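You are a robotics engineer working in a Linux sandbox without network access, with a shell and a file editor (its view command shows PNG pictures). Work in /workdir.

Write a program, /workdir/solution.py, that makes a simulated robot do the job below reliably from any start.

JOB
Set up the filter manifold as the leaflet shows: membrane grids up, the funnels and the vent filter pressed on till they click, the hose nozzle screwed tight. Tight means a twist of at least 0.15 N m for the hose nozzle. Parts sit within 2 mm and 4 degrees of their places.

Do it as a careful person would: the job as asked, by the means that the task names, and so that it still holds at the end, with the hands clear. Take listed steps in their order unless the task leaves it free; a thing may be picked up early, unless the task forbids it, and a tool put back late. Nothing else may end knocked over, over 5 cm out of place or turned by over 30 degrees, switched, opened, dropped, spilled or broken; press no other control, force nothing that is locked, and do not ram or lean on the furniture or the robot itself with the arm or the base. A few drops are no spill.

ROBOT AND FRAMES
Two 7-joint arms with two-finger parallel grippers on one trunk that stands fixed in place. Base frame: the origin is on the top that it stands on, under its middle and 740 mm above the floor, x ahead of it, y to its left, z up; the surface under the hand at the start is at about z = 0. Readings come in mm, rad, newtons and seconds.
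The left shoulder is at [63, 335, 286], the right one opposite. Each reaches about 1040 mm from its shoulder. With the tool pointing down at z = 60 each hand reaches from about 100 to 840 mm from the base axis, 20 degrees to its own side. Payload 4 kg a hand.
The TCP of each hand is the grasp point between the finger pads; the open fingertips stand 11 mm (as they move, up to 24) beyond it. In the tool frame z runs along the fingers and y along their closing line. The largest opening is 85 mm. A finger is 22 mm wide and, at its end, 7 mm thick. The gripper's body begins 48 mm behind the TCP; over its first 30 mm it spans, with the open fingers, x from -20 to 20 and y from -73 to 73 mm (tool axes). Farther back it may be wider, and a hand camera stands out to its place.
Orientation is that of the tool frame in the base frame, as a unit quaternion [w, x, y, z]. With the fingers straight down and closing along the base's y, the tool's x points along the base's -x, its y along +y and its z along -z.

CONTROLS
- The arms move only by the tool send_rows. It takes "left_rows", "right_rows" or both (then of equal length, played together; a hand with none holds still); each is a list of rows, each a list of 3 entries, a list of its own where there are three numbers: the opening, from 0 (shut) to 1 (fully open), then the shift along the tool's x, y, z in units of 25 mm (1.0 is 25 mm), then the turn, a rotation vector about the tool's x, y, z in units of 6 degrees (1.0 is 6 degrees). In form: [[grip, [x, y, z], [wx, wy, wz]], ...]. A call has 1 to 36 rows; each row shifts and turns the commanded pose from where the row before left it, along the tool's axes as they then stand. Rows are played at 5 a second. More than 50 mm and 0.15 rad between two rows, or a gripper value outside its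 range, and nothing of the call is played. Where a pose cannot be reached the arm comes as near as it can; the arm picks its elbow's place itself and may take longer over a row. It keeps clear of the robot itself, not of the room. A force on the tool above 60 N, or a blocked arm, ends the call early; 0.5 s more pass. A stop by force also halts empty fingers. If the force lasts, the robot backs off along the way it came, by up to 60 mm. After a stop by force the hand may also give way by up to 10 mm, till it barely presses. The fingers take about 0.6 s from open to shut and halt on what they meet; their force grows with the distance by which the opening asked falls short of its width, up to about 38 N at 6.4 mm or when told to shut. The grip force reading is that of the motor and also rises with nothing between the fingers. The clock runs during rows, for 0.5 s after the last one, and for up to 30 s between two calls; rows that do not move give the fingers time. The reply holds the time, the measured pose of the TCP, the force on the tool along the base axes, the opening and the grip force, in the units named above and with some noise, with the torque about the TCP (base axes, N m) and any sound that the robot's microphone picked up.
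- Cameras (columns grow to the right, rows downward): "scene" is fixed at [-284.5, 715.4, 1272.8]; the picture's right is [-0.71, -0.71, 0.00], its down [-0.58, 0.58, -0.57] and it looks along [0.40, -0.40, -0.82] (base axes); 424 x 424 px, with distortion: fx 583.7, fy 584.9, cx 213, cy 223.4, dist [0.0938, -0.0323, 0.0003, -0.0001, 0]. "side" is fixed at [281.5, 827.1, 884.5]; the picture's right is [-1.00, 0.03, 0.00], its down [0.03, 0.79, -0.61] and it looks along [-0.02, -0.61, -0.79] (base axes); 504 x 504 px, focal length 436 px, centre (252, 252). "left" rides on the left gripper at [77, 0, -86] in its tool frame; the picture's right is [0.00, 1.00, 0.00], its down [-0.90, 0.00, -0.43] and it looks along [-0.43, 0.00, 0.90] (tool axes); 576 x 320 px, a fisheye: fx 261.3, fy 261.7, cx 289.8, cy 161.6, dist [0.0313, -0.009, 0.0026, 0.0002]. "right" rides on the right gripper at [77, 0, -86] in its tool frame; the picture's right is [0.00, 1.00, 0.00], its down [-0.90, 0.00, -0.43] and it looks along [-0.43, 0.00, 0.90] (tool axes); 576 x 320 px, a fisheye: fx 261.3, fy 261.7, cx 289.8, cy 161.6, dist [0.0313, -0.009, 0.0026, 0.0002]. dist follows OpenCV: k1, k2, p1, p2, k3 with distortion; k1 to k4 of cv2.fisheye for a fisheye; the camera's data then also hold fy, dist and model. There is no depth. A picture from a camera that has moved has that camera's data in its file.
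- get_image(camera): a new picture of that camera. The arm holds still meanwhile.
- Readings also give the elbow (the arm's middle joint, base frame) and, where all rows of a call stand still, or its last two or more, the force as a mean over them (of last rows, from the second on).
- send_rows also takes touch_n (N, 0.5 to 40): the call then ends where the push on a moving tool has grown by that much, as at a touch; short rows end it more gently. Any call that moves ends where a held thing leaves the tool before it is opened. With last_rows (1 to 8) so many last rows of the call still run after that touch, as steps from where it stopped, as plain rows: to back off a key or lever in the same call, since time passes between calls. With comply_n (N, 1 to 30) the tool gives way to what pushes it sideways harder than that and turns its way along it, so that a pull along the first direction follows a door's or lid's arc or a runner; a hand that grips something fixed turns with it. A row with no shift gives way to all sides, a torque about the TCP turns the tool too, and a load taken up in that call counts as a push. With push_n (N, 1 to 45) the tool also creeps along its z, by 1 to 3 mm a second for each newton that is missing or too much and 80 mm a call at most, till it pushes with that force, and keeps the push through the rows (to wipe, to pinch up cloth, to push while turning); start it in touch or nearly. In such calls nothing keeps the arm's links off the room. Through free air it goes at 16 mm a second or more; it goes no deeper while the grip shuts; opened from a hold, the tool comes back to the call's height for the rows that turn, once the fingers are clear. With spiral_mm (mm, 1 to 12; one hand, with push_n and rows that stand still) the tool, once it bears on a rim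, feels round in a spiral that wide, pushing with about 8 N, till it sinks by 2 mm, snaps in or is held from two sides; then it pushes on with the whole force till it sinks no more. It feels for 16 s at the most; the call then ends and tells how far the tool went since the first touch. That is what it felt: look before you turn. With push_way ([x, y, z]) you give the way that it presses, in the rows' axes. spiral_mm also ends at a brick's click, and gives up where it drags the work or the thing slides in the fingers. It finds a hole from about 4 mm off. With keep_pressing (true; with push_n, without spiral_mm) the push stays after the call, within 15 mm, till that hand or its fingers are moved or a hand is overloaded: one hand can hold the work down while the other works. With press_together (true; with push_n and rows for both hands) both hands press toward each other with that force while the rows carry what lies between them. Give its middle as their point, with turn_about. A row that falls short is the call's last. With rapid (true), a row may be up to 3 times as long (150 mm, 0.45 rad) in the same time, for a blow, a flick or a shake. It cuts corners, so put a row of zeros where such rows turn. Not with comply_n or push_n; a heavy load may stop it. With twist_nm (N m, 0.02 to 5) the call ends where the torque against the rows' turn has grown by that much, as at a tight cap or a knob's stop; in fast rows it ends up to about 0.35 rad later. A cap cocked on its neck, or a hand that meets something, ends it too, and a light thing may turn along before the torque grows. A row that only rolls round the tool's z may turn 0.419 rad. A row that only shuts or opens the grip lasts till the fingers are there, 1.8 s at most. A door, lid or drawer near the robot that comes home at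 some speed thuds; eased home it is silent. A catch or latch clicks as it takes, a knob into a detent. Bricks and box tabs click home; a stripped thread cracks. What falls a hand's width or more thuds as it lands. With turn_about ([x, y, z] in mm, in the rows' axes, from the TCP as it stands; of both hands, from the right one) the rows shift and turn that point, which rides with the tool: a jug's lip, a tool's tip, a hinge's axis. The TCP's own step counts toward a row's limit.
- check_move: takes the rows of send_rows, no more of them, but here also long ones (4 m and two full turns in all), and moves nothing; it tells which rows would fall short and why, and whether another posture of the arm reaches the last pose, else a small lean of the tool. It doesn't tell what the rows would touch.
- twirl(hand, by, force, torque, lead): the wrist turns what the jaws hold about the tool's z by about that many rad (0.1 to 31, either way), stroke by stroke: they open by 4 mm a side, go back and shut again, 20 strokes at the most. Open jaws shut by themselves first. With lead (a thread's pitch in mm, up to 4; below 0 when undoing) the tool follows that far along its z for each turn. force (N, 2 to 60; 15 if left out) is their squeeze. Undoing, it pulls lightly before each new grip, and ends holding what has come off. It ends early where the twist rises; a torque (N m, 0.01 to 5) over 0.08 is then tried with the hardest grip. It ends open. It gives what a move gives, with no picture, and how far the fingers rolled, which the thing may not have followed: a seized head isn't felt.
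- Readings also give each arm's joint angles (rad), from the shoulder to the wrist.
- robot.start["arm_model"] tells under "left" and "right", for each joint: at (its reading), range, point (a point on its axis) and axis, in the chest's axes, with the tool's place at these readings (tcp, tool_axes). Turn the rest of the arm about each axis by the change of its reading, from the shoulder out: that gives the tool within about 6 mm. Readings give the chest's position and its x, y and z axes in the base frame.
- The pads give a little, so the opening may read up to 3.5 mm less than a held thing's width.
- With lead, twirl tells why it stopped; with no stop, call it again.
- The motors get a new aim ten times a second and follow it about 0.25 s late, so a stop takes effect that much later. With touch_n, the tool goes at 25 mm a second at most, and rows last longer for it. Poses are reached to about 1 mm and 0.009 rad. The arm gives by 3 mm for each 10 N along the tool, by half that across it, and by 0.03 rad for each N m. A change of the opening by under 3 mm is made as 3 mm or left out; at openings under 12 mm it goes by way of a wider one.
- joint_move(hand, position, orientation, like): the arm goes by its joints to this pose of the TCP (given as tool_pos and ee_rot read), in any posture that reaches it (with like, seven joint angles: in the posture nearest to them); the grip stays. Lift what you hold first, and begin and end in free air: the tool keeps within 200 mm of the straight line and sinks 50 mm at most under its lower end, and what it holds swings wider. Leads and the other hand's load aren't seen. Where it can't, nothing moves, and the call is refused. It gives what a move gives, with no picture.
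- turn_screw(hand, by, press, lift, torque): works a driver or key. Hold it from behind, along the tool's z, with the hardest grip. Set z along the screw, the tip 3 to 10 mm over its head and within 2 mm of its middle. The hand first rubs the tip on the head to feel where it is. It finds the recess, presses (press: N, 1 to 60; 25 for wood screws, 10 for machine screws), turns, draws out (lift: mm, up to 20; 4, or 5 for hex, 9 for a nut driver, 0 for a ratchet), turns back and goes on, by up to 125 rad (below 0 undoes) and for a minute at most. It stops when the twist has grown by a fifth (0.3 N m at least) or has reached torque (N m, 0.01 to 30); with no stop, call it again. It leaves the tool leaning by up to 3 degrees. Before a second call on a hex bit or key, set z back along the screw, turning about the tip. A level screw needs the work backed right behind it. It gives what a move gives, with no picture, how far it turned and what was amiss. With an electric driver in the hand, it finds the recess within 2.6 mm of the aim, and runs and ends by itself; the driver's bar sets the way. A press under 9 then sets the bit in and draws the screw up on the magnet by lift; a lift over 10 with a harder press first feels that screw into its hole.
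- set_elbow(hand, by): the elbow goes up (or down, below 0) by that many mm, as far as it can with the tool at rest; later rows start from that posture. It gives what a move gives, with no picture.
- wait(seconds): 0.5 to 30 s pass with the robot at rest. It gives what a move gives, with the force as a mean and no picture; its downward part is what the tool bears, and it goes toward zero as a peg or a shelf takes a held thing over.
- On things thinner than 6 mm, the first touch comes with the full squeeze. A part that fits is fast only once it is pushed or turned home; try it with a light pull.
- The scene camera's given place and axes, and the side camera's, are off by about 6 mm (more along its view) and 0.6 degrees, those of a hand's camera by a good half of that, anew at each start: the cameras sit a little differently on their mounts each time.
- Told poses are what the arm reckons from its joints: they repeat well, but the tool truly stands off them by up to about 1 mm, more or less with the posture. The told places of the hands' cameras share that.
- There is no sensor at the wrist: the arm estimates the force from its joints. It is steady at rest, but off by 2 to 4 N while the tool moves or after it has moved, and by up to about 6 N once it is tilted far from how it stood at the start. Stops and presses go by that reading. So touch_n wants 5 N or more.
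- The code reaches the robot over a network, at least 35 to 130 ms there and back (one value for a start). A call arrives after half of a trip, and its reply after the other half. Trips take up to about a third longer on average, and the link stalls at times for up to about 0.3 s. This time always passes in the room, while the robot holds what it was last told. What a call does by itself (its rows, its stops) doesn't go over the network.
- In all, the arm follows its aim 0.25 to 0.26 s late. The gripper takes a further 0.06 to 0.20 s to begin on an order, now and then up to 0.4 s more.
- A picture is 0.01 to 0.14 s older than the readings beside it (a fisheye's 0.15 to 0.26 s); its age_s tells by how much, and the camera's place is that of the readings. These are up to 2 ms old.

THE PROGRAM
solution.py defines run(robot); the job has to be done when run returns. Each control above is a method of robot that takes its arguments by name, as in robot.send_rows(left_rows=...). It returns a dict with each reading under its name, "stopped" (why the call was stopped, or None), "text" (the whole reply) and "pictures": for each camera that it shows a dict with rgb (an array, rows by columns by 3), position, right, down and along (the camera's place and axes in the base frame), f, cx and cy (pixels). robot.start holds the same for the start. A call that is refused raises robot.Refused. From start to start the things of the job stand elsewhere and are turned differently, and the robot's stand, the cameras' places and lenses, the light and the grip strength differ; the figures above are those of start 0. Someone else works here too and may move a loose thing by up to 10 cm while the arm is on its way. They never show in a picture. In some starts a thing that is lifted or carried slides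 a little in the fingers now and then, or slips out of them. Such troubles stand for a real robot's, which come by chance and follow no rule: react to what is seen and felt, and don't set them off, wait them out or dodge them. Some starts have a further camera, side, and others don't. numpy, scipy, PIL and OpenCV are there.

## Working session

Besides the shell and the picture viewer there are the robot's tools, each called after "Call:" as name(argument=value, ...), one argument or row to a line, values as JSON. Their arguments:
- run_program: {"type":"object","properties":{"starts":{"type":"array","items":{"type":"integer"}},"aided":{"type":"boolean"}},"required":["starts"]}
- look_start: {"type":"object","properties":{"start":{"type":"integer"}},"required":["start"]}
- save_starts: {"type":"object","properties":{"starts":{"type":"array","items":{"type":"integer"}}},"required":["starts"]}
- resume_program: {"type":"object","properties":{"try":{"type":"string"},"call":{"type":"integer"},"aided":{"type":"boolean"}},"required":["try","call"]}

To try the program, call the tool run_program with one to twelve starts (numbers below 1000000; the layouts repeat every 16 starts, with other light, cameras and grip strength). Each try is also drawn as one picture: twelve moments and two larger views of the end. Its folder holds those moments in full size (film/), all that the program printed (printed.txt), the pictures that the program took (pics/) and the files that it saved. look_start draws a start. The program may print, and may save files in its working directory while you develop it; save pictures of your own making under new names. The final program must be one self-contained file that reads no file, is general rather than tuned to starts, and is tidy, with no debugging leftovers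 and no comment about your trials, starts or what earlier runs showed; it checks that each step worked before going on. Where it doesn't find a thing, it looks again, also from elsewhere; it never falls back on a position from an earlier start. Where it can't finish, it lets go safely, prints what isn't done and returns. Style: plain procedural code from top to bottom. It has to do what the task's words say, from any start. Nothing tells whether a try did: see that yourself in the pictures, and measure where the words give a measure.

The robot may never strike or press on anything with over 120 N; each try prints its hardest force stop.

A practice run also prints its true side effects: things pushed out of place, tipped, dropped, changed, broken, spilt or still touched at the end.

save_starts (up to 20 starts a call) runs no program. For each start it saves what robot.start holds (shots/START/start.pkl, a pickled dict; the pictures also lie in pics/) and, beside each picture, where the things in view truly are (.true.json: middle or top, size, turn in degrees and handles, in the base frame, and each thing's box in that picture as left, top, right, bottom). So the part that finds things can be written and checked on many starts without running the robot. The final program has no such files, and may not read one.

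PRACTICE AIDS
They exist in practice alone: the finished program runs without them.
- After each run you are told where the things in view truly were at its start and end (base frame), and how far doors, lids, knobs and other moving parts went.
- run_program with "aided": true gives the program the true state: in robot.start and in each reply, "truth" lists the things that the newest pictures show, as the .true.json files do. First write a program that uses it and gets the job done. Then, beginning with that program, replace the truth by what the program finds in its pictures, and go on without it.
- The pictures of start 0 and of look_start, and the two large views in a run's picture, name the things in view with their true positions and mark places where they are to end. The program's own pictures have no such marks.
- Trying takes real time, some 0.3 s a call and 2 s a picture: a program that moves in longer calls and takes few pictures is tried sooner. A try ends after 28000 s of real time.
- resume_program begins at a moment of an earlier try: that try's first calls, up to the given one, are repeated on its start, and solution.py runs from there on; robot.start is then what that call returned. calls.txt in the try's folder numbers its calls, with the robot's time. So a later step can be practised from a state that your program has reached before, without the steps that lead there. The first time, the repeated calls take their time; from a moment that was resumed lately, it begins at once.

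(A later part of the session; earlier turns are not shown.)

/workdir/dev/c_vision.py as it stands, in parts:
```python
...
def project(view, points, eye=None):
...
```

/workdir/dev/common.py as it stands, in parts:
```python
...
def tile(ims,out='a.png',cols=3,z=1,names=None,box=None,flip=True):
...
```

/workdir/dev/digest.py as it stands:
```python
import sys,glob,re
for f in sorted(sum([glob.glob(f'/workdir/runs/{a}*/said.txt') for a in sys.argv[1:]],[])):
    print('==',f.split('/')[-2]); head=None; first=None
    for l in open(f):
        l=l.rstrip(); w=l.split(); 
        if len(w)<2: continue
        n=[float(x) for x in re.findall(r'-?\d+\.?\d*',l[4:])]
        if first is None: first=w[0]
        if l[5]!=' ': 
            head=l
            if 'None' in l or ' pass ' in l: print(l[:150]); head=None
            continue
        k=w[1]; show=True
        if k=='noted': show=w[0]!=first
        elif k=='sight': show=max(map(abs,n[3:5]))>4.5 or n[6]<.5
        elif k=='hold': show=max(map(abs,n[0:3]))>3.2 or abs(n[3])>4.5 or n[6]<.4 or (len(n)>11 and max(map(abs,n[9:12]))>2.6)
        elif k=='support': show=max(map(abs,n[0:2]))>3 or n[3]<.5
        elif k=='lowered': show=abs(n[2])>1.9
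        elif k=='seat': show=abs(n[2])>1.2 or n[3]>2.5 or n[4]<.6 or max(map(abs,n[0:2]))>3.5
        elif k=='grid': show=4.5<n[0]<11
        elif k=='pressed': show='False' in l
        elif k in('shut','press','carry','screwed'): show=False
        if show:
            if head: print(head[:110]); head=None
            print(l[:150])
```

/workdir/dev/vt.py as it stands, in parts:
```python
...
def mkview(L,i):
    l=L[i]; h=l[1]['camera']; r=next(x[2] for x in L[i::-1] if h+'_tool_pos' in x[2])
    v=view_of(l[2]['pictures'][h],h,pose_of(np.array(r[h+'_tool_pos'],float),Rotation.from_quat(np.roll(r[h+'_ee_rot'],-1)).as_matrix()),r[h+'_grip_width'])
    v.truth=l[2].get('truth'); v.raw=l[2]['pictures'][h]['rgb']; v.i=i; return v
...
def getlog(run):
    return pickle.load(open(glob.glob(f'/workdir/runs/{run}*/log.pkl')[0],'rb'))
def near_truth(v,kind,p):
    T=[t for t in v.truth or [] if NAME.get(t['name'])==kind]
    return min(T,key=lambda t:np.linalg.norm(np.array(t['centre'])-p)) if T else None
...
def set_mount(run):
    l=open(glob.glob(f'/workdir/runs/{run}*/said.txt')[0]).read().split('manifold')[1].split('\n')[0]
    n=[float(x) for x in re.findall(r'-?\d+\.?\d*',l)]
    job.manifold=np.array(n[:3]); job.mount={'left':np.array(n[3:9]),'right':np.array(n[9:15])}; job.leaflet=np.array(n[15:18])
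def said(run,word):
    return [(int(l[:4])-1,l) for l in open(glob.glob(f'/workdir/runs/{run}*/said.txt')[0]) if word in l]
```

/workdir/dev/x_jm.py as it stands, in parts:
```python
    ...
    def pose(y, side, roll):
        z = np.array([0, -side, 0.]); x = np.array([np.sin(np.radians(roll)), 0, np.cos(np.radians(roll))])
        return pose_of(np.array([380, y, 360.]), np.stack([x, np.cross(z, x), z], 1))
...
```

```bash
cd /workdir/dev && python3 digest.py 017_start49 017_start50 017_start51
```

```text
== 017_start49
  38   swing refused [211.4 14.4 379.5 -158.9 0.15 0.20]
  55 manifold [217.6 -87.2 93.3] l[2.7 -0.84 -6.2 -0.06 -0.40 -0.12] r[-2.1 3.3 -0.26 -0.11 0.02 -0.14] [482.0
  55   noted bung [184.0 218.0 0.00] 0.82
  55   noted bung [126.0 226.0 0.00] 0.80
  55   noted bung [116.0 148.0 0.00] 0.73
  55   noted hose nozzle [330.0 -250.0 0.00] 0.50
  55   noted vent filter [226.0 350.0 5.0] 0.71
  55   noted membrane [336.0 -436.0 22.0] 0.97
  55   noted membrane [354.0 -372.0 22.0] 0.97
  55   noted membrane [320.0 -500.0 22.0] 0.96
  55   noted filter base [308.0 354.0 5.0] 0.71
  55   noted filter base [318.0 290.0 5.0] 0.71
  55   noted filter base [328.0 226.0 5.0] 0.70
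  55   noted funnel [204.0 -366.0 0.00] 0.57
  55   noted funnel [228.0 -558.0 0.00] 0.55
  55   noted funnel [204.0 -452.0 0.00] 0.50
  55 hose nozzle -165 direct left 8.0 [328.7 -247.8 27.7 -60.0 8.0 -0.00] 1.7 t 98.9
  69   DROPPED hose nozzle near [226.3 -249.0 110.9]
  69   LINE UP the held thing left the tool [0.23 -0.26 -16.8 0.00 0.18 0.29] [79 45 8 77 -5 52 -11]
  74   PUT DOWN [325.0 0.00 0.00] True 0.00
  78   lowered [0.40 0.10 16.5 -0.14 -0.17 0.29] [-0.10 0.60 2.6] True False
  86   examine hose nozzle [325.0 0.00 20.0] [325.5 -0.08 0.09] [-0.00 0.00 1.00] 0.78 err [0.40 -2.0 0.10] tilt 0 0
 113   MANIFOLD AGAIN [215.0 -87.0 92.9] [217.6 -87.2 93.3]
 113 hose nozzle -165 direct left 0.00 [325.4 -0.00 26.4 0.00 0.00 -0.00] 1.1 t 213.5
 126   support stud [3.3 -0.97 0.00] 0.82
 134 vent filter 165 direct left -24.0 [233.6 352.0 45.8 15.0 -24.0 -0.00] 2.5 t 252.7
 148   DROPPED vent filter carry [205.5 70.0 162.8]
 159   likely 4 [72.0 98.0 18.0] 0.76 err [134.5 -28.0 167.3] tilt 0 133
 166   examine vent filter [72.0 98.0 17.6] [80.0 111.3 31.5] [-0.42 -0.59 -0.69] 0.75 err [-0.40 0.10 -2.0] tilt 134 133
 166 vent filter 165 pass right 225.0 0.00 [68.7 100.6 34.4 43.9 -0.12 -10.8] 0.01 t 312.6
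 186   taken 36.8 [-1.4 -1.0 -0.80] 35.5
 209 bung -100 direct right -8.0 [118.5 148.0 42.0 0.00 -8.0 -0.00] 0.85 t 395.2
 221   DROPPED bung carry [191.6 56.4 161.1]
 232   likely 1 [180.0 60.0 16.0] 0.37 err [12.6 -5.6 159.1] tilt 0 90
 240   examine bung [180.0 60.0 15.9] [177.0 75.1 13.9] [0.23 -0.97 -0.01] 0.61 err [1.5 -1.5 -3.2] tilt 90 90
 288 bung 100 None t 550.6
 288   CLEARING None
 299   likely 1 [180.0 58.0 16.0] 0.40 err [1.3 -1.0 15.5] tilt 0 90
 310   examine bung [180.0 58.0 15.9] [177.3 74.9 14.3] [0.21 -0.98 -0.01] 0.60 err [1.4 -1.8 -2.8] tilt 90 90
 310 bung 100 None t 600.1
 310   CLEARING None
 321   likely 1 [180.0 58.0 16.0] 0.37 err [1.3 -1.3 15.5] tilt 0 90
 332   examine bung [180.0 58.0 15.9] [177.3 75.1 14.3] [0.21 -0.98 -0.01] 0.60 err [1.4 -1.6 -2.8] tilt 90 90
 332 bung 100 None t 659.3
 332   CLEARING None
 344   likely 1 [180.0 58.0 16.0] 0.38 err [1.3 -1.1 15.5] tilt 0 90
 357   examine bung [180.0 58.0 15.9] [177.5 75.0 14.5] [0.21 -0.98 -0.01] 0.59 err [1.6 -1.6 -2.6] tilt 90 90
 357 bung 100 None t 726.2
 357   CLEARING None
 369   likely 1 [180.0 56.0 16.0] 0.40 err [1.5 -1.1 15.5] tilt 0 90
 380   examine bung [180.0 56.0 15.9] [177.4 74.8 14.4] [0.22 -0.98 -0.01] 0.60 err [1.7 -1.9 -2.8] tilt 90 90
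 380 bung 100 None t 788.1
 380   CLEARING None
== 017_start50
  39   swing refused [251.3 1.0 379.6 -165.3 -0.00 -0.00]
  56 manifold [249.8 107.7 90.8] l[0.82 0.66 -6.1 -0.29 -0.27 0.09] r[-1.3 -0.50 -2.0 -0.30 -0.40 0.23] [474.0
  56   noted bung [302.0 412.0 0.00] 0.81
  56   noted bung [146.0 436.0 0.00] 0.78
  56   noted bung [112.0 262.0 0.00] 0.77
  56   noted hose nozzle [396.0 -82.0 0.00] 0.56
  56   noted vent filter [266.0 568.0 5.0] 0.66
  56   noted membrane [398.0 -186.0 22.0] 0.97
  56   noted membrane [410.0 -250.0 22.0] 0.97
  56   noted membrane [422.0 -314.0 22.0] 0.97
  56   noted filter base [406.0 392.0 5.0] 0.67
  56   noted filter base [388.0 454.0 5.0] 0.60
  56   noted filter base [370.0 518.0 5.0] 0.55
  56   noted funnel [214.0 -230.0 0.00] 0.52
  56   noted funnel [146.0 -62.0 0.00] 0.51
  56   noted funnel [116.0 -148.0 0.00] 0.45
  56 hose nozzle -165 direct right 0.00 [396.0 -82.0 26.4 0.00 0.00 -0.00] 0.00 t 108.5
  65   sight hose nozzle [381.9 -96.4 -0.00] [-14.1 -14.4 -0.00] 0.00 err [-48.1 -101.4 -0.00] tilt 0 0
  80   likely 2 [430.0 6.0 17.0] 0.56 err [-48.1 -101.4 17.5] tilt 0 0
  87   examine hose nozzle [430.0 6.0 17.5] [430.3 6.8 -2.0] [0.00 0.00 1.00] 0.74 err [0.30 1.8 -2.0] tilt 0 0
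  87 hose nozzle -165 direct left 0.00 [430.3 6.8 26.4 30.0 0.00 -0.00] 0.00 t 191.4
  96   DROPPED hose nozzle carry [415.6 3.0 126.5]
 109   likely 3 [430.0 8.0 17.0] 0.59 err [-13.4 -3.0 126.5] tilt 0 0
 117   examine hose nozzle [430.0 8.0 17.5] [429.2 6.4 -0.52] [0.00 0.00 1.00] 0.77 err [0.30 0.40 -0.50] tilt 0 0
 117 hose nozzle -165 direct left 0.00 [429.3 6.4 26.4 30.0 0.00 -0.00] 0.00 t 255.7
 129   SLIP [430.4 7.6 81.9]
 129   NOT PICKED None stopped in row 8 (left hand): the held thing left the tool; the commanded pose is now the measured one [-0.43 -0.13 -55.5 0.09 
 139   examine hose nozzle [430.0 7.5 17.5] [412.3 11.0 15.1] [0.29 -0.96 -0.05] 0.54 err [0.30 1.9 0.10] tilt 93 90
 139 hose nozzle -165 direct right -48.0 [420.1 -15.1 28.3 106.6 44.9 -0.00] 9.9 t 310.6
 153   SLIP [419.3 -16.3 79.2]
 153   NOT PICKED None stopped in row 7 (right hand): the held thing left the tool; the commanded pose is now the measured one [0.46 0.06 -50.9 0.15 0
 162   examine hose nozzle [417.0 -6.9 13.9] [413.2 -23.2 27.5] [-0.77 -0.13 0.63] 0.04 err [27.0 15.1 26.6] tilt 51 90
 174   likely 4 [370.0 -36.0 14.0] 0.40 err [47.0 34.1 20.9] tilt 0 90
 181   examine hose nozzle [370.0 -36.0 14.0] [359.8 -21.5 14.3] [0.51 -0.86 -0.03] 0.59 err [0.40 1.4 -0.30] tilt 92 90
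 181 hose nozzle -165 None t 403.7
 181   CLEARING clear left 28.0 [363.8 -28.4 31.7 -59.6 0.00 -0.00] 0.00
 192   PUT DOWN [350.0 0.00 0.00] False 0.00
 204   examine hose nozzle [350.0 0.00 20.0] [334.9 -3.5 13.6] [0.96 0.27 -0.01] 0.60 err [0.20 1.1 -0.60] tilt 91 90
 204 hose nozzle -165 None t 456.1
 204   CLEARING clear left 28.0 [342.6 -1.4 31.5 15.6 0.00 -0.00] 0.00
 218   PUT DOWN [350.0 0.00 0.00] False 0.00
 231   examine hose nozzle [350.0 0.00 20.0] [360.0 17.0 13.2] [-0.50 -0.87 -0.01] 0.59 err [0.60 1.7 -0.90] tilt 90 90
 231 hose nozzle -165 None t 520.3
 231   CLEARING clear left 28.0 [356.0 10.0 31.5 -119.7 0.00 -0.00] 0.00
 240   PUT DOWN [350.0 0.00 0.00] False 0.00
 250   examine hose nozzle [350.0 0.00 20.0] [358.6 14.8 13.7] [-0.50 -0.86 -0.01] 0.58 err [0.10 1.7 -0.40] tilt 90 90
== 017_start51
  40   swing refused [232.0 11.9 379.5 -161.5 0.11 -0.02]
  57 manifold [222.3 -88.4 87.0] l[-1.2 3.2 -3.9 -0.10 0.01 -0.18] r[0.22 -1.1 6.7 -0.10 0.23 -0.11] [458.0 -2
  57   noted bung [246.0 336.0 0.00] 0.80
  57   noted bung [238.0 174.0 0.00] 0.79
  57   noted bung [116.0 196.0 0.00] 0.75
  57   noted hose nozzle [334.0 -326.0 0.00] 0.59
  57   noted vent filter [164.0 270.0 5.0] 0.61
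  57   noted membrane [354.0 -400.0 22.0] 0.97
  57   noted membrane [350.0 -464.0 22.0] 0.97
  57   noted membrane [344.0 -530.0 22.0] 0.96
  57   noted filter base [378.0 160.0 5.0] 0.75
  57   noted filter base [360.0 224.0 5.0] 0.71
  57   noted filter base [344.0 286.0 5.0] 0.71
  57   noted funnel [236.0 -370.0 0.00] 0.59
  57   noted funnel [154.0 -438.0 0.00] 0.58
  57   noted funnel [172.0 -522.0 0.00] 0.49
  57 hose nozzle -165 direct left 16.0 [332.7 -321.0 28.5 -75.0 16.0 -0.00] 2.4 t 103.8
  71   DROPPED hose nozzle carry [205.1 -223.6 151.0]
  87   likely 2 [366.0 -148.0 13.0] 0.54 err [-159.9 -80.6 160.0] tilt 0 108
  95   examine hose nozzle [366.0 -148.0 12.8] [376.6 -160.1 18.3] [-0.50 0.81 -0.31] 0.56 err [1.1 -0.00 -0.20] tilt 108 108
  95 hose nozzle -165 pass right 240.0 16.0 [379.3 -164.5 37.7 -58.4 -12.0 0.00] 6.6 t 190.8
 122   taken 27.6 [-0.90 1.9 0.90] 25.9
 138 vent filter 165 direct right -16.0 [168.5 267.4 45.5 -30.0 -16.0 -0.00] 2.5 t 273.4
 150   DROPPED vent filter carry [228.2 81.4 161.4]
 165   likely 4 [116.0 16.0 18.0] 0.81 err [112.2 65.4 166.9] tilt 0 49
 172   examine vent filter [116.0 16.0 17.6] [133.0 12.9 31.4] [-0.76 0.13 -0.64] 0.70 err [0.00 -0.10 0.00] tilt 130 49
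 172 vent filter 165 pass right 135.0 0.00 [118.6 18.5 33.7 159.4 4.0 11.5] 1.5 t 351.3
 198   taken 36.7 [-0.60 1.9 0.60] 35.5
 205   hold [-6.6 0.28 2.1] [18.3 -0.36 3.3] 0.61 0.64 35.5 err [-0.40 0.30 -3.4] tilt 19 176
 208   hold [0.15 0.05 -0.07] [0.37 -0.02 0.13] 0.71 0.69 35.5 err [-1.6 -0.80 -3.1] tilt 1 158
 211   lowered [0.53 0.01 10.3 -0.06 0.19 0.24] [-0.30 0.80 1.3] True False
 212   lowered [1.0 0.11 10.1 -0.06 0.19 0.24] [0.80 -0.30 -0.30] True False
 213   spiral [2.8 3.2 0.02 -1.0 -0.34 0.18] [0.00 -1.4 -0.10] False
 233   pressed 19 31.1 False
 239   lowered [1.2 0.20 26.0 0.02 -0.06 -0.10] [-0.80 -0.80 1.4] True False
 251   pressed 12 37.9 False
 259   examine vent filter [230.8 76.5 85.0] [231.6 75.4 107.9] [-0.00 0.03 -1.00] 0.85 err [-0.50 0.10 -1.6] tilt 178 180
 259 vent filter 165 pass left 180.0 0.00 [231.5 75.6 102.3 -69.3 -1.7 0.47] 0.12 t 515.4
 279   taken 37.7 [3.5 1.2 -1.7] 35.5
 294   lowered [-0.76 -0.47 10.3 0.10 -0.03 -0.11] [-0.80 -1.0 0.20] True False
 297 bung -100 direct right -8.0 [118.5 196.0 42.0 0.00 -8.0 -0.00] 1.0 t 595.8
 306   DROPPED bung carry [135.6 152.1 153.5]
 321   likely 4 [120.0 192.0 14.0] 0.81 err [13.6 -39.9 153.5] tilt 0 0
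 327   examine bung [120.0 192.0 14.5] [120.5 192.1 -0.03] [0.00 -0.00 1.00] 0.80 err [-1.5 0.10 -0.00] tilt 0 0
 327 bung -100 direct right -8.0 [123.0 192.1 42.0 0.00 -8.0 -0.00] 1.0 t 656.8
 345   swing refused [146.3 192.1 380.5 0.21 -8.0 -0.21]
 355   seat [1.1 -0.17 1.3] 1.1 0.98 err [1.9 0.60 1.3] tilt 1 0
 377 bung 100 direct right 16.0 [244.7 331.1 42.9 75.0 16.0 -0.00] 1.8 t 755.4
 397   seat [0.97 1.5 2.8] 2.3 0.97 err [1.6 1.8 2.8] tilt 2 0
 403 filter base -100 direct left 0.00 [378.0 160.0 53.9 -90.0 0.00 -0.00] 0.20 t 800.0
 419   DROPPED filter base carry [336.9 65.4 166.2]
 431   likely 32 [344.0 -8.0 7.0] 0.82 [352.0 -8.0 44.0] 0.58 [444.0 -118.0 24.0] 0.54 [344.0 204.0 24.0] 0.51 err [-6.1 74.4 166.2] tilt 0 180
 437   examine filter base [344.0 -8.0 7.0] [345.0 -7.1 46.4] [-0.02 -0.03 -1.00] 0.80 err [1.6 1.3 0.50] tilt 178 180
 461 filter base 0 direct left 0.00 [344.0 286.0 53.9 0.00 0.00 -0.00] 0.01 t 933.6
 476   hold [2.5 0.34 -0.13] [0.31 -0.37 0.00] 0.33 0.87 47.3 err [-1.3 0.10 -0.70] tilt 0 0
 487 filter base 100 pass left 180.0 0.00 [344.3 -8.2 27.4 -0.00 -0.00 -0.00] 2.0 t 976.8
 495   SLIP [341.3 -7.7 379.4]
 512   likely 31 [444.0 -122.0 24.0] 0.53 [388.0 180.0 24.0] 0.43 [600.0 34.0 24.0] 0.40 [336.0 240.0 24.0] 0.40 err [146.9 104.7 311.6] tilt 0 0
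 519   examine filter base [444.0 -122.0 23.9] [406.7 -122.0 24.2] [1.00 0.00 -0.02] 0.39 err [206.7 -33.0 -87.3] tilt 91 0
 525   examine filter base [388.0 180.0 23.9] [352.3 168.8 22.2] [0.97 0.24 -0.03] 0.42 err [151.6 263.3 -89.4] tilt 91 0
 535   examine filter base [600.0 34.0 23.9] [585.4 13.2 51.4] [-0.14 0.52 -0.84] 0.27 err [359.1 114.2 -79.0] tilt 147 0
 541   examine filter base [336.0 240.0 23.9] [382.3 229.5 26.8] [-0.88 -0.22 0.41] 0.36 err [139.0 313.4 -74.7] tilt 66 0
 561   likely 69 [444.0 -124.0 24.0] 0.53 [318.0 -358.0 24.0] 0.52 [162.0 270.0 7.0] 0.45 [380.0 140.0 24.0] 0.39 err [146.9 104.7 311.6] tilt 0 0
 567   examine filter base [318.0 -358.0 24.0] [352.2 -353.7 5.0] [-0.87 -0.07 0.49] 0.68 err [1.1 0.70 0.10] tilt 61 58
 567 filter base 100 pass right 285.0 0.00 [315.8 -361.5 46.5 0.69 -14.5 13.5] 5.9 t 1220.4
 590   taken 48.0 [-0.50 1.2 1.5] 46.8
 608 membrane -100 direct right 0.00 [354.0 -400.0 45.6 60.0 0.00 -0.00] 0.50 t 1305.9
 628   DROPPED membrane near [217.9 -189.1 162.6]
 628   LINE UP the held thing left the tool [-0.22 -0.58 -4.4 -0.10 -0.25 -0.10] [0 2 -38 137 -2 42 84]
 641   likely 9 [462.0 -196.0 25.0] 0.28 [470.0 -238.0 25.0] 0.26 [440.0 -88.0 25.0] 0.25 err [-0.10 -1.1 31.6] tilt 0 0
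 647   examine membrane [462.0 -196.0 25.0] [469.2 -211.5 48.0] [-0.35 -0.91 0.24] 0.44 err [250.2 -26.3 -85.3] tilt 76 0
 653   examine membrane [470.0 -238.0 25.0] [478.6 -221.6 47.7] [-0.68 0.67 0.29] 0.42 err [258.6 -31.6 -85.4] tilt 73 0
 660   examine membrane [440.0 -88.0 25.0] [447.7 -91.0 30.8] [1.00 -0.05 0.01] 0.40 err [232.7 96.9 -103.1] tilt 89 0
 666 membrane -100 direct right 0.00 [350.0 -464.0 45.6 -90.0 0.00 -0.00] 0.48 t 1430.3
 683   lowered [0.66 0.54 4.3 0.09 0.10 -0.03] [0.30 0.10 2.0] True False
 684   lowered [0.66 0.24 4.2 0.21 -0.16 0.49] [0.10 -0.40 1.0] True False
 691   lowered [0.45 0.48 4.3 -0.18 0.11 -0.19] [-0.10 0.60 1.9] True False
 692   lowered [0.55 0.58 4.2 -0.18 0.24 -0.09] [0.10 -0.50 1.4] True False
 699   lowered [0.39 0.35 4.3 -0.29 -0.24 0.04] [-0.10 0.00 1.5] True False
 700   lowered [0.69 0.25 4.2 -0.29 0.20 -0.13] [0.10 -0.90 0.90] True False
 703   PUT DOWN [354.0 -400.0 22.0] True 0.00
 713   examine membrane [354.0 -400.0 42.0] [353.2 -399.9 22.5] [0.02 -0.05 1.00] 0.97 err [0.20 -0.10 0.50] tilt 3 0
 754 funnel -100 direct right -8.0 [172.5 -522.9 63.4 -60.0 -8.0 -0.00] 1.3 t 1586.0
 770   DROPPED funnel near [215.6 -189.8 203.8]
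 770   LINE UP the held thing left the tool [0.30 -0.11 -12.4 -0.10 0.13 0.20] [-23 3 -58 127 -3 58 -34]
 784   likely 33 [140.0 -186.0 35.0] 0.49 [366.0 -390.0 28.0] 0.43 [480.0 -188.0 28.0] 0.23 [32.0 -10.0 35.0] 0.19 err [77.6 -4.8 203.8] tilt 0 180
 793   examine funnel [140.0 -186.0 35.5] [137.9 -184.9 67.6] [0.01 -0.02 -1.00] 0.55 err [0.30 -0.60 -0.40] tilt 179 180
 793 funnel -100 direct right -16.0 [238.2 -370.6 64.3 -15.0 -16.0 -0.00] 2.0 t 1673.5
 807   support filter base [3.1 1.0 -0.01] 0.84
 823 funnel 0 direct right -24.0 [156.4 -440.4 64.8 -45.0 -24.0 -0.00] 2.8 t 1736.2
 826   sight funnel [155.1 -437.5 0.16] [1.1 0.47 0.16] 0.37 err [0.10 -0.50 0.20] tilt 0 0
 853 funnel 100 pass left 165.0 0.00 [135.0 -184.7 56.6 165.0 -15.0 0.00] 1.7 t 1784.0
 878   taken 56.4 [3.2 1.4 -2.0] 55.2
```

```bash
cd /workdir/dev && python3 digest.py 017_start48 | head -70
```

```text
== 017_start48
  56 hose nozzle -165 direct right 0.00 [352.0 -100.0 26.4 60.0 0.00 -0.00] 0.00 t 111.2
  62   sight hose nozzle [338.0 -114.2 -0.00] [-14.0 -14.2 -0.00] -0.00 err [20.0 -62.2 -0.00] tilt 0 0
  75   likely 4 [300.0 -26.0 17.0] 0.57 err [38.0 -87.2 17.5] tilt 0 0
  82   examine hose nozzle [300.0 -26.0 17.5] [299.4 -26.0 -0.76] [0.00 -0.01 1.00] 0.73 err [-0.60 0.90 -0.80] tilt 0 0
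  82 hose nozzle -165 direct left 0.00 [299.4 -26.1 26.4 0.00 0.00 -0.00] 0.00 t 187.2
  96   DROPPED hose nozzle carry [206.9 -31.9 148.2]
 109   likely 4 [262.0 -30.0 17.0] 0.56 err [-54.1 0.10 148.2] tilt 0 0
 116   examine hose nozzle [262.0 -30.0 17.5] [262.0 -31.9 -0.67] [-0.00 -0.00 1.00] 0.74 err [0.90 0.10 -0.70] tilt 0 0
 135 vent filter 165 direct left -24.0 [248.5 615.5 45.8 135.0 -24.0 -0.00] 2.5 t 300.9
 146   hold [-4.2 0.27 2.8] [1.5 0.94 -0.65] 0.48 0.72 34.8 err [-1.8 3.0 -1.1] tilt 2 3
 149   DROPPED vent filter near [223.6 263.9 122.8]
 149   LINE UP the held thing left the tool [-0.92 -0.32 -16.3 0.12 -0.20 0.07] [28 18 -17 136 20 49 14]
 154   PUT DOWN [254.0 610.0 5.0] True 0.00
 161   lowered [-0.76 -0.17 27.5 -0.05 0.10 -0.07] [-0.70 0.80 -21.0] True False
 169   examine vent filter [254.0 610.0 25.0] [251.4 614.6 62.4] [0.00 0.00 -1.00] 0.86 err [0.40 0.70 -0.10] tilt 180 0
 189   MANIFOLD AGAIN [211.0 108.0 87.1] [211.7 107.9 87.2]
 189 vent filter 165 pass left 180.0 8.0 [251.4 614.6 56.8 89.1 0.12 0.00] 1.2 t 403.1
 212   taken 36.6 [-0.40 2.7 -0.10] 35.5
 219   hold [-6.7 0.71 1.3] [16.3 0.97 4.9] 0.68 0.79 35.5 err [0.70 -0.10 -1.5] tilt 17 177
 229   lowered [0.41 -0.14 11.6 0.13 -0.08 0.18] [-1.1 -1.4 2.2] True False
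 230   lowered [0.51 -0.04 11.6 0.26 0.25 -0.02] [0.80 -0.30 0.60] True False
 231   spiral [1.3 -2.8 -0.45 -0.06 1.3 1.0] [-0.10 1.1 2.7] False
 251   pressed 19 34.8 False
 257   lowered [-0.00 -0.30 24.4 -0.04 0.00 0.18] [-0.70 0.50 3.6] True False
 276   pressed 19 36.8 False
 284   examine vent filter [220.8 271.7 85.0] [221.1 271.5 109.0] [-0.00 0.01 -1.00] 0.82 err [1.1 -0.40 -0.50] tilt 180 180
 284 vent filter 165 pass left 150.0 8.0 [222.0 263.4 101.1 -83.5 -30.4 0.00] 3.3 t 554.2
 311   taken 35.1 [-1.2 -0.10 0.60] 35.9
 331 bung -100 direct left -4.0 [271.1 484.6 41.5 30.0 -4.0 -0.00] 0.72 t 650.5
 350   DROPPED bung near [208.1 6.8 147.4]
 350   LINE UP the held thing left the tool [0.12 0.08 -20.3 -0.13 -0.19 -0.08] [37 24 -35 115 15 46 -80]
 367   likely 0 err [1.1 -0.20 61.4] tilt 0 0
 375 bung -100 direct left -16.0 [206.4 438.6 42.9 30.0 -16.0 -0.00] 2.3 t 737.2
 395   lowered [0.65 -0.87 22.2 -0.02 -0.28 -0.07] [-4.0 -0.30 -25.9] True False
 396   lowered [0.95 -0.87 22.3 -0.00 -0.28 0.04] [-2.4 -0.10 -3.7] True False
 397   spiral [-0.15 0.03 22.4 0.54 -0.28 -0.24] [-4.6 0.80 6.2] False
 401   hold [-0.62 -0.02 -7.2] [1.1 0.17 -0.27] 0.16 0.68 25.2 err [-0.70 1.7 -0.70] tilt 2 0
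 408   LINE UP None [-2.1 1.2 -20.3 -0.09 -0.39 0.35] [49 24 -9 112 -9 51 -51]
 413   PUT DOWN [325.0 0.00 0.00] True 0.00
 415   lowered [-0.05 -0.02 -6.5 0.32 -0.07 -0.33] [-0.70 0.70 0.20] False False
 423   examine bung [325.0 0.00 20.0] [325.4 0.40 0.93] [0.01 -0.00 1.00] 0.86 err [-0.50 1.4 0.90] tilt 0 0
 429 bung 0 direct left 0.00 [325.5 0.39 40.7 0.00 0.00 -0.00] 0.00 t 855.6
 443   PUT DOWN [325.0 0.00 0.00] True 0.00
 445   lowered [0.04 0.15 2.2 -0.11 -0.00 0.23] [-1.5 0.10 2.1] True False
 453   examine bung [325.0 0.00 20.0] [324.7 1.8 0.17] [0.01 -0.02 1.00] 0.87 err [-1.1 1.5 0.20] tilt 1 0
 473   MANIFOLD AGAIN [316.0 -252.0 66.0] [211.0 108.0 87.1]
 473 bung 0 direct right 0.00 [324.9 1.5 40.7 0.00 0.00 -0.00] 0.00 t 932.4
 484   NOT PICKED None None [-0.02 -0.24 -0.94 -0.23 0.11 0.11] [34 41 -25 109 28 36 -77]
 493   examine bung [326.2 0.36 14.5] [326.0 0.29 0.21] [0.00 0.02 1.00] 0.88 err [1.1 0.50 0.20] tilt 1 0
 493 bung 0 direct right 0.00 [326.1 0.53 40.7 30.0 0.00 -0.00] 0.00 t 967.5
 505   support cup [4.2 3.5 -0.00] 0.15
 508   support cup [4.3 -0.61 -0.00] 0.13
 511   support cup [-0.11 4.3 -0.00] 0.27
 514   support cup [-4.1 -3.3 0.00] 0.24
 516   PUT DOWN [325.0 25.0 0.00] True 0.00
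 531   examine bung [325.0 25.0 20.0] [325.8 23.9 0.09] [0.01 0.03 1.00] 0.89 err [-0.00 0.40 0.10] tilt 2 0
 553   MANIFOLD AGAIN [346.0 -59.0 96.8] [316.0 -252.0 66.0]
 553 bung 0 direct left -32.0 [190.3 368.0 43.0 0.00 -32.0 -0.00] 3.5 t 1075.3
 559   NOT PICKED stopped in row 13 (left hand): the force on the tool changed by as much as was asked; the commanded pose now lies on the row's line,
 567   examine bung [180.8 366.2 14.5] [180.1 366.3 -1.2] [0.01 -0.00 1.00] 0.29 err [-0.70 0.30 -1.2] tilt 1 0
 576   likely 4 [180.0 368.0 14.0] 0.78 err [-0.20 0.20 14.5] tilt 0 0
 582   examine bung [180.0 368.0 14.5] [179.8 365.8 -0.71] [0.02 0.01 1.00] 0.29 err [-1.0 0.00 -0.70] tilt 1 0
 598   likely 10 [180.0 368.0 14.0] 0.81 [152.0 -102.0 16.0] 0.53 [160.0 -78.0 16.0] 0.16 err [-0.20 0.20 14.5] tilt 0 0
 605   examine bung [152.0 -102.0 15.9] [132.3 -120.0 1.8] [0.06 0.02 1.00] 0.00 err [-74.8 -126.8 -84.3] tilt 4 0
 611   examine bung [160.0 -78.0 15.9] [140.6 -95.9 1.5] [0.03 0.00 1.00] -0.00 err [-66.9 -102.9 -84.5] tilt 2 0
 643   likely 4 [180.0 368.0 14.0] 0.81 err [-0.20 0.20 14.5] tilt 0 0
 650   seat [-3.4 2.5 0.22] 1.0 0.23 err [4.9 19.0 86.2] tilt 1 0
 650   examine bung [334.2 40.3 102.0] [352.0 27.8 106.2] [-0.03 0.04 -1.00] 0.14 err [25.5 4.3 76.3] tilt 177 0
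 656   examine bung [326.5 104.8 108.0] [312.4 83.1 131.5] [-0.06 0.24 -0.97] 0.08 err [-14.5 62.7 102.0] tilt 166 0
```

```bash
cd /workdir/dev && cat > t24.py <<'EOF'
from vt import *
ims=[];names=[]
for run in ('017_start48','017_start49','017_start51'):
    L=getlog(run); set_mount(run)
    for i,l in said(run,'examine vent'):
        G=[g for g in range(i,0,-1) if L[g][0]=='get_image'][:2]
        for g in G:
            v=mkview(L,g); t=near_truth(v,'vent filter',v.pose[:3]); c=np.array(t['centre'],float)
            p=np.rint(project(v,c)).astype(int); im=np.pad(v.raw,((45,45),(45,45),(0,0)))[p[1]:p[1]+90,p[0]:p[0]+90]
            ims.append(im); names.append(f"{run[-2:]}:{g} t{t['tilt']}")
    for i,l in said(run,'sight vent')[:2]:
            v=mkview(L,i); t=near_truth(v,'vent filter',v.pose[:3]); c=np.array(t['centre'],float)
            p=np.rint(project(v,c)).astype(int); im=np.pad(v.raw,((45,45),(45,45),(0,0)))[p[1]:p[1]+90,p[0]:p[0]+90]
            ims.append(im); names.append(f"{run[-2:]}:{i} s t{t['tilt']}")
tile(ims,cols=4,z=4,names=names)
EOF
python3 t24.py
```

```text
(no output)
```

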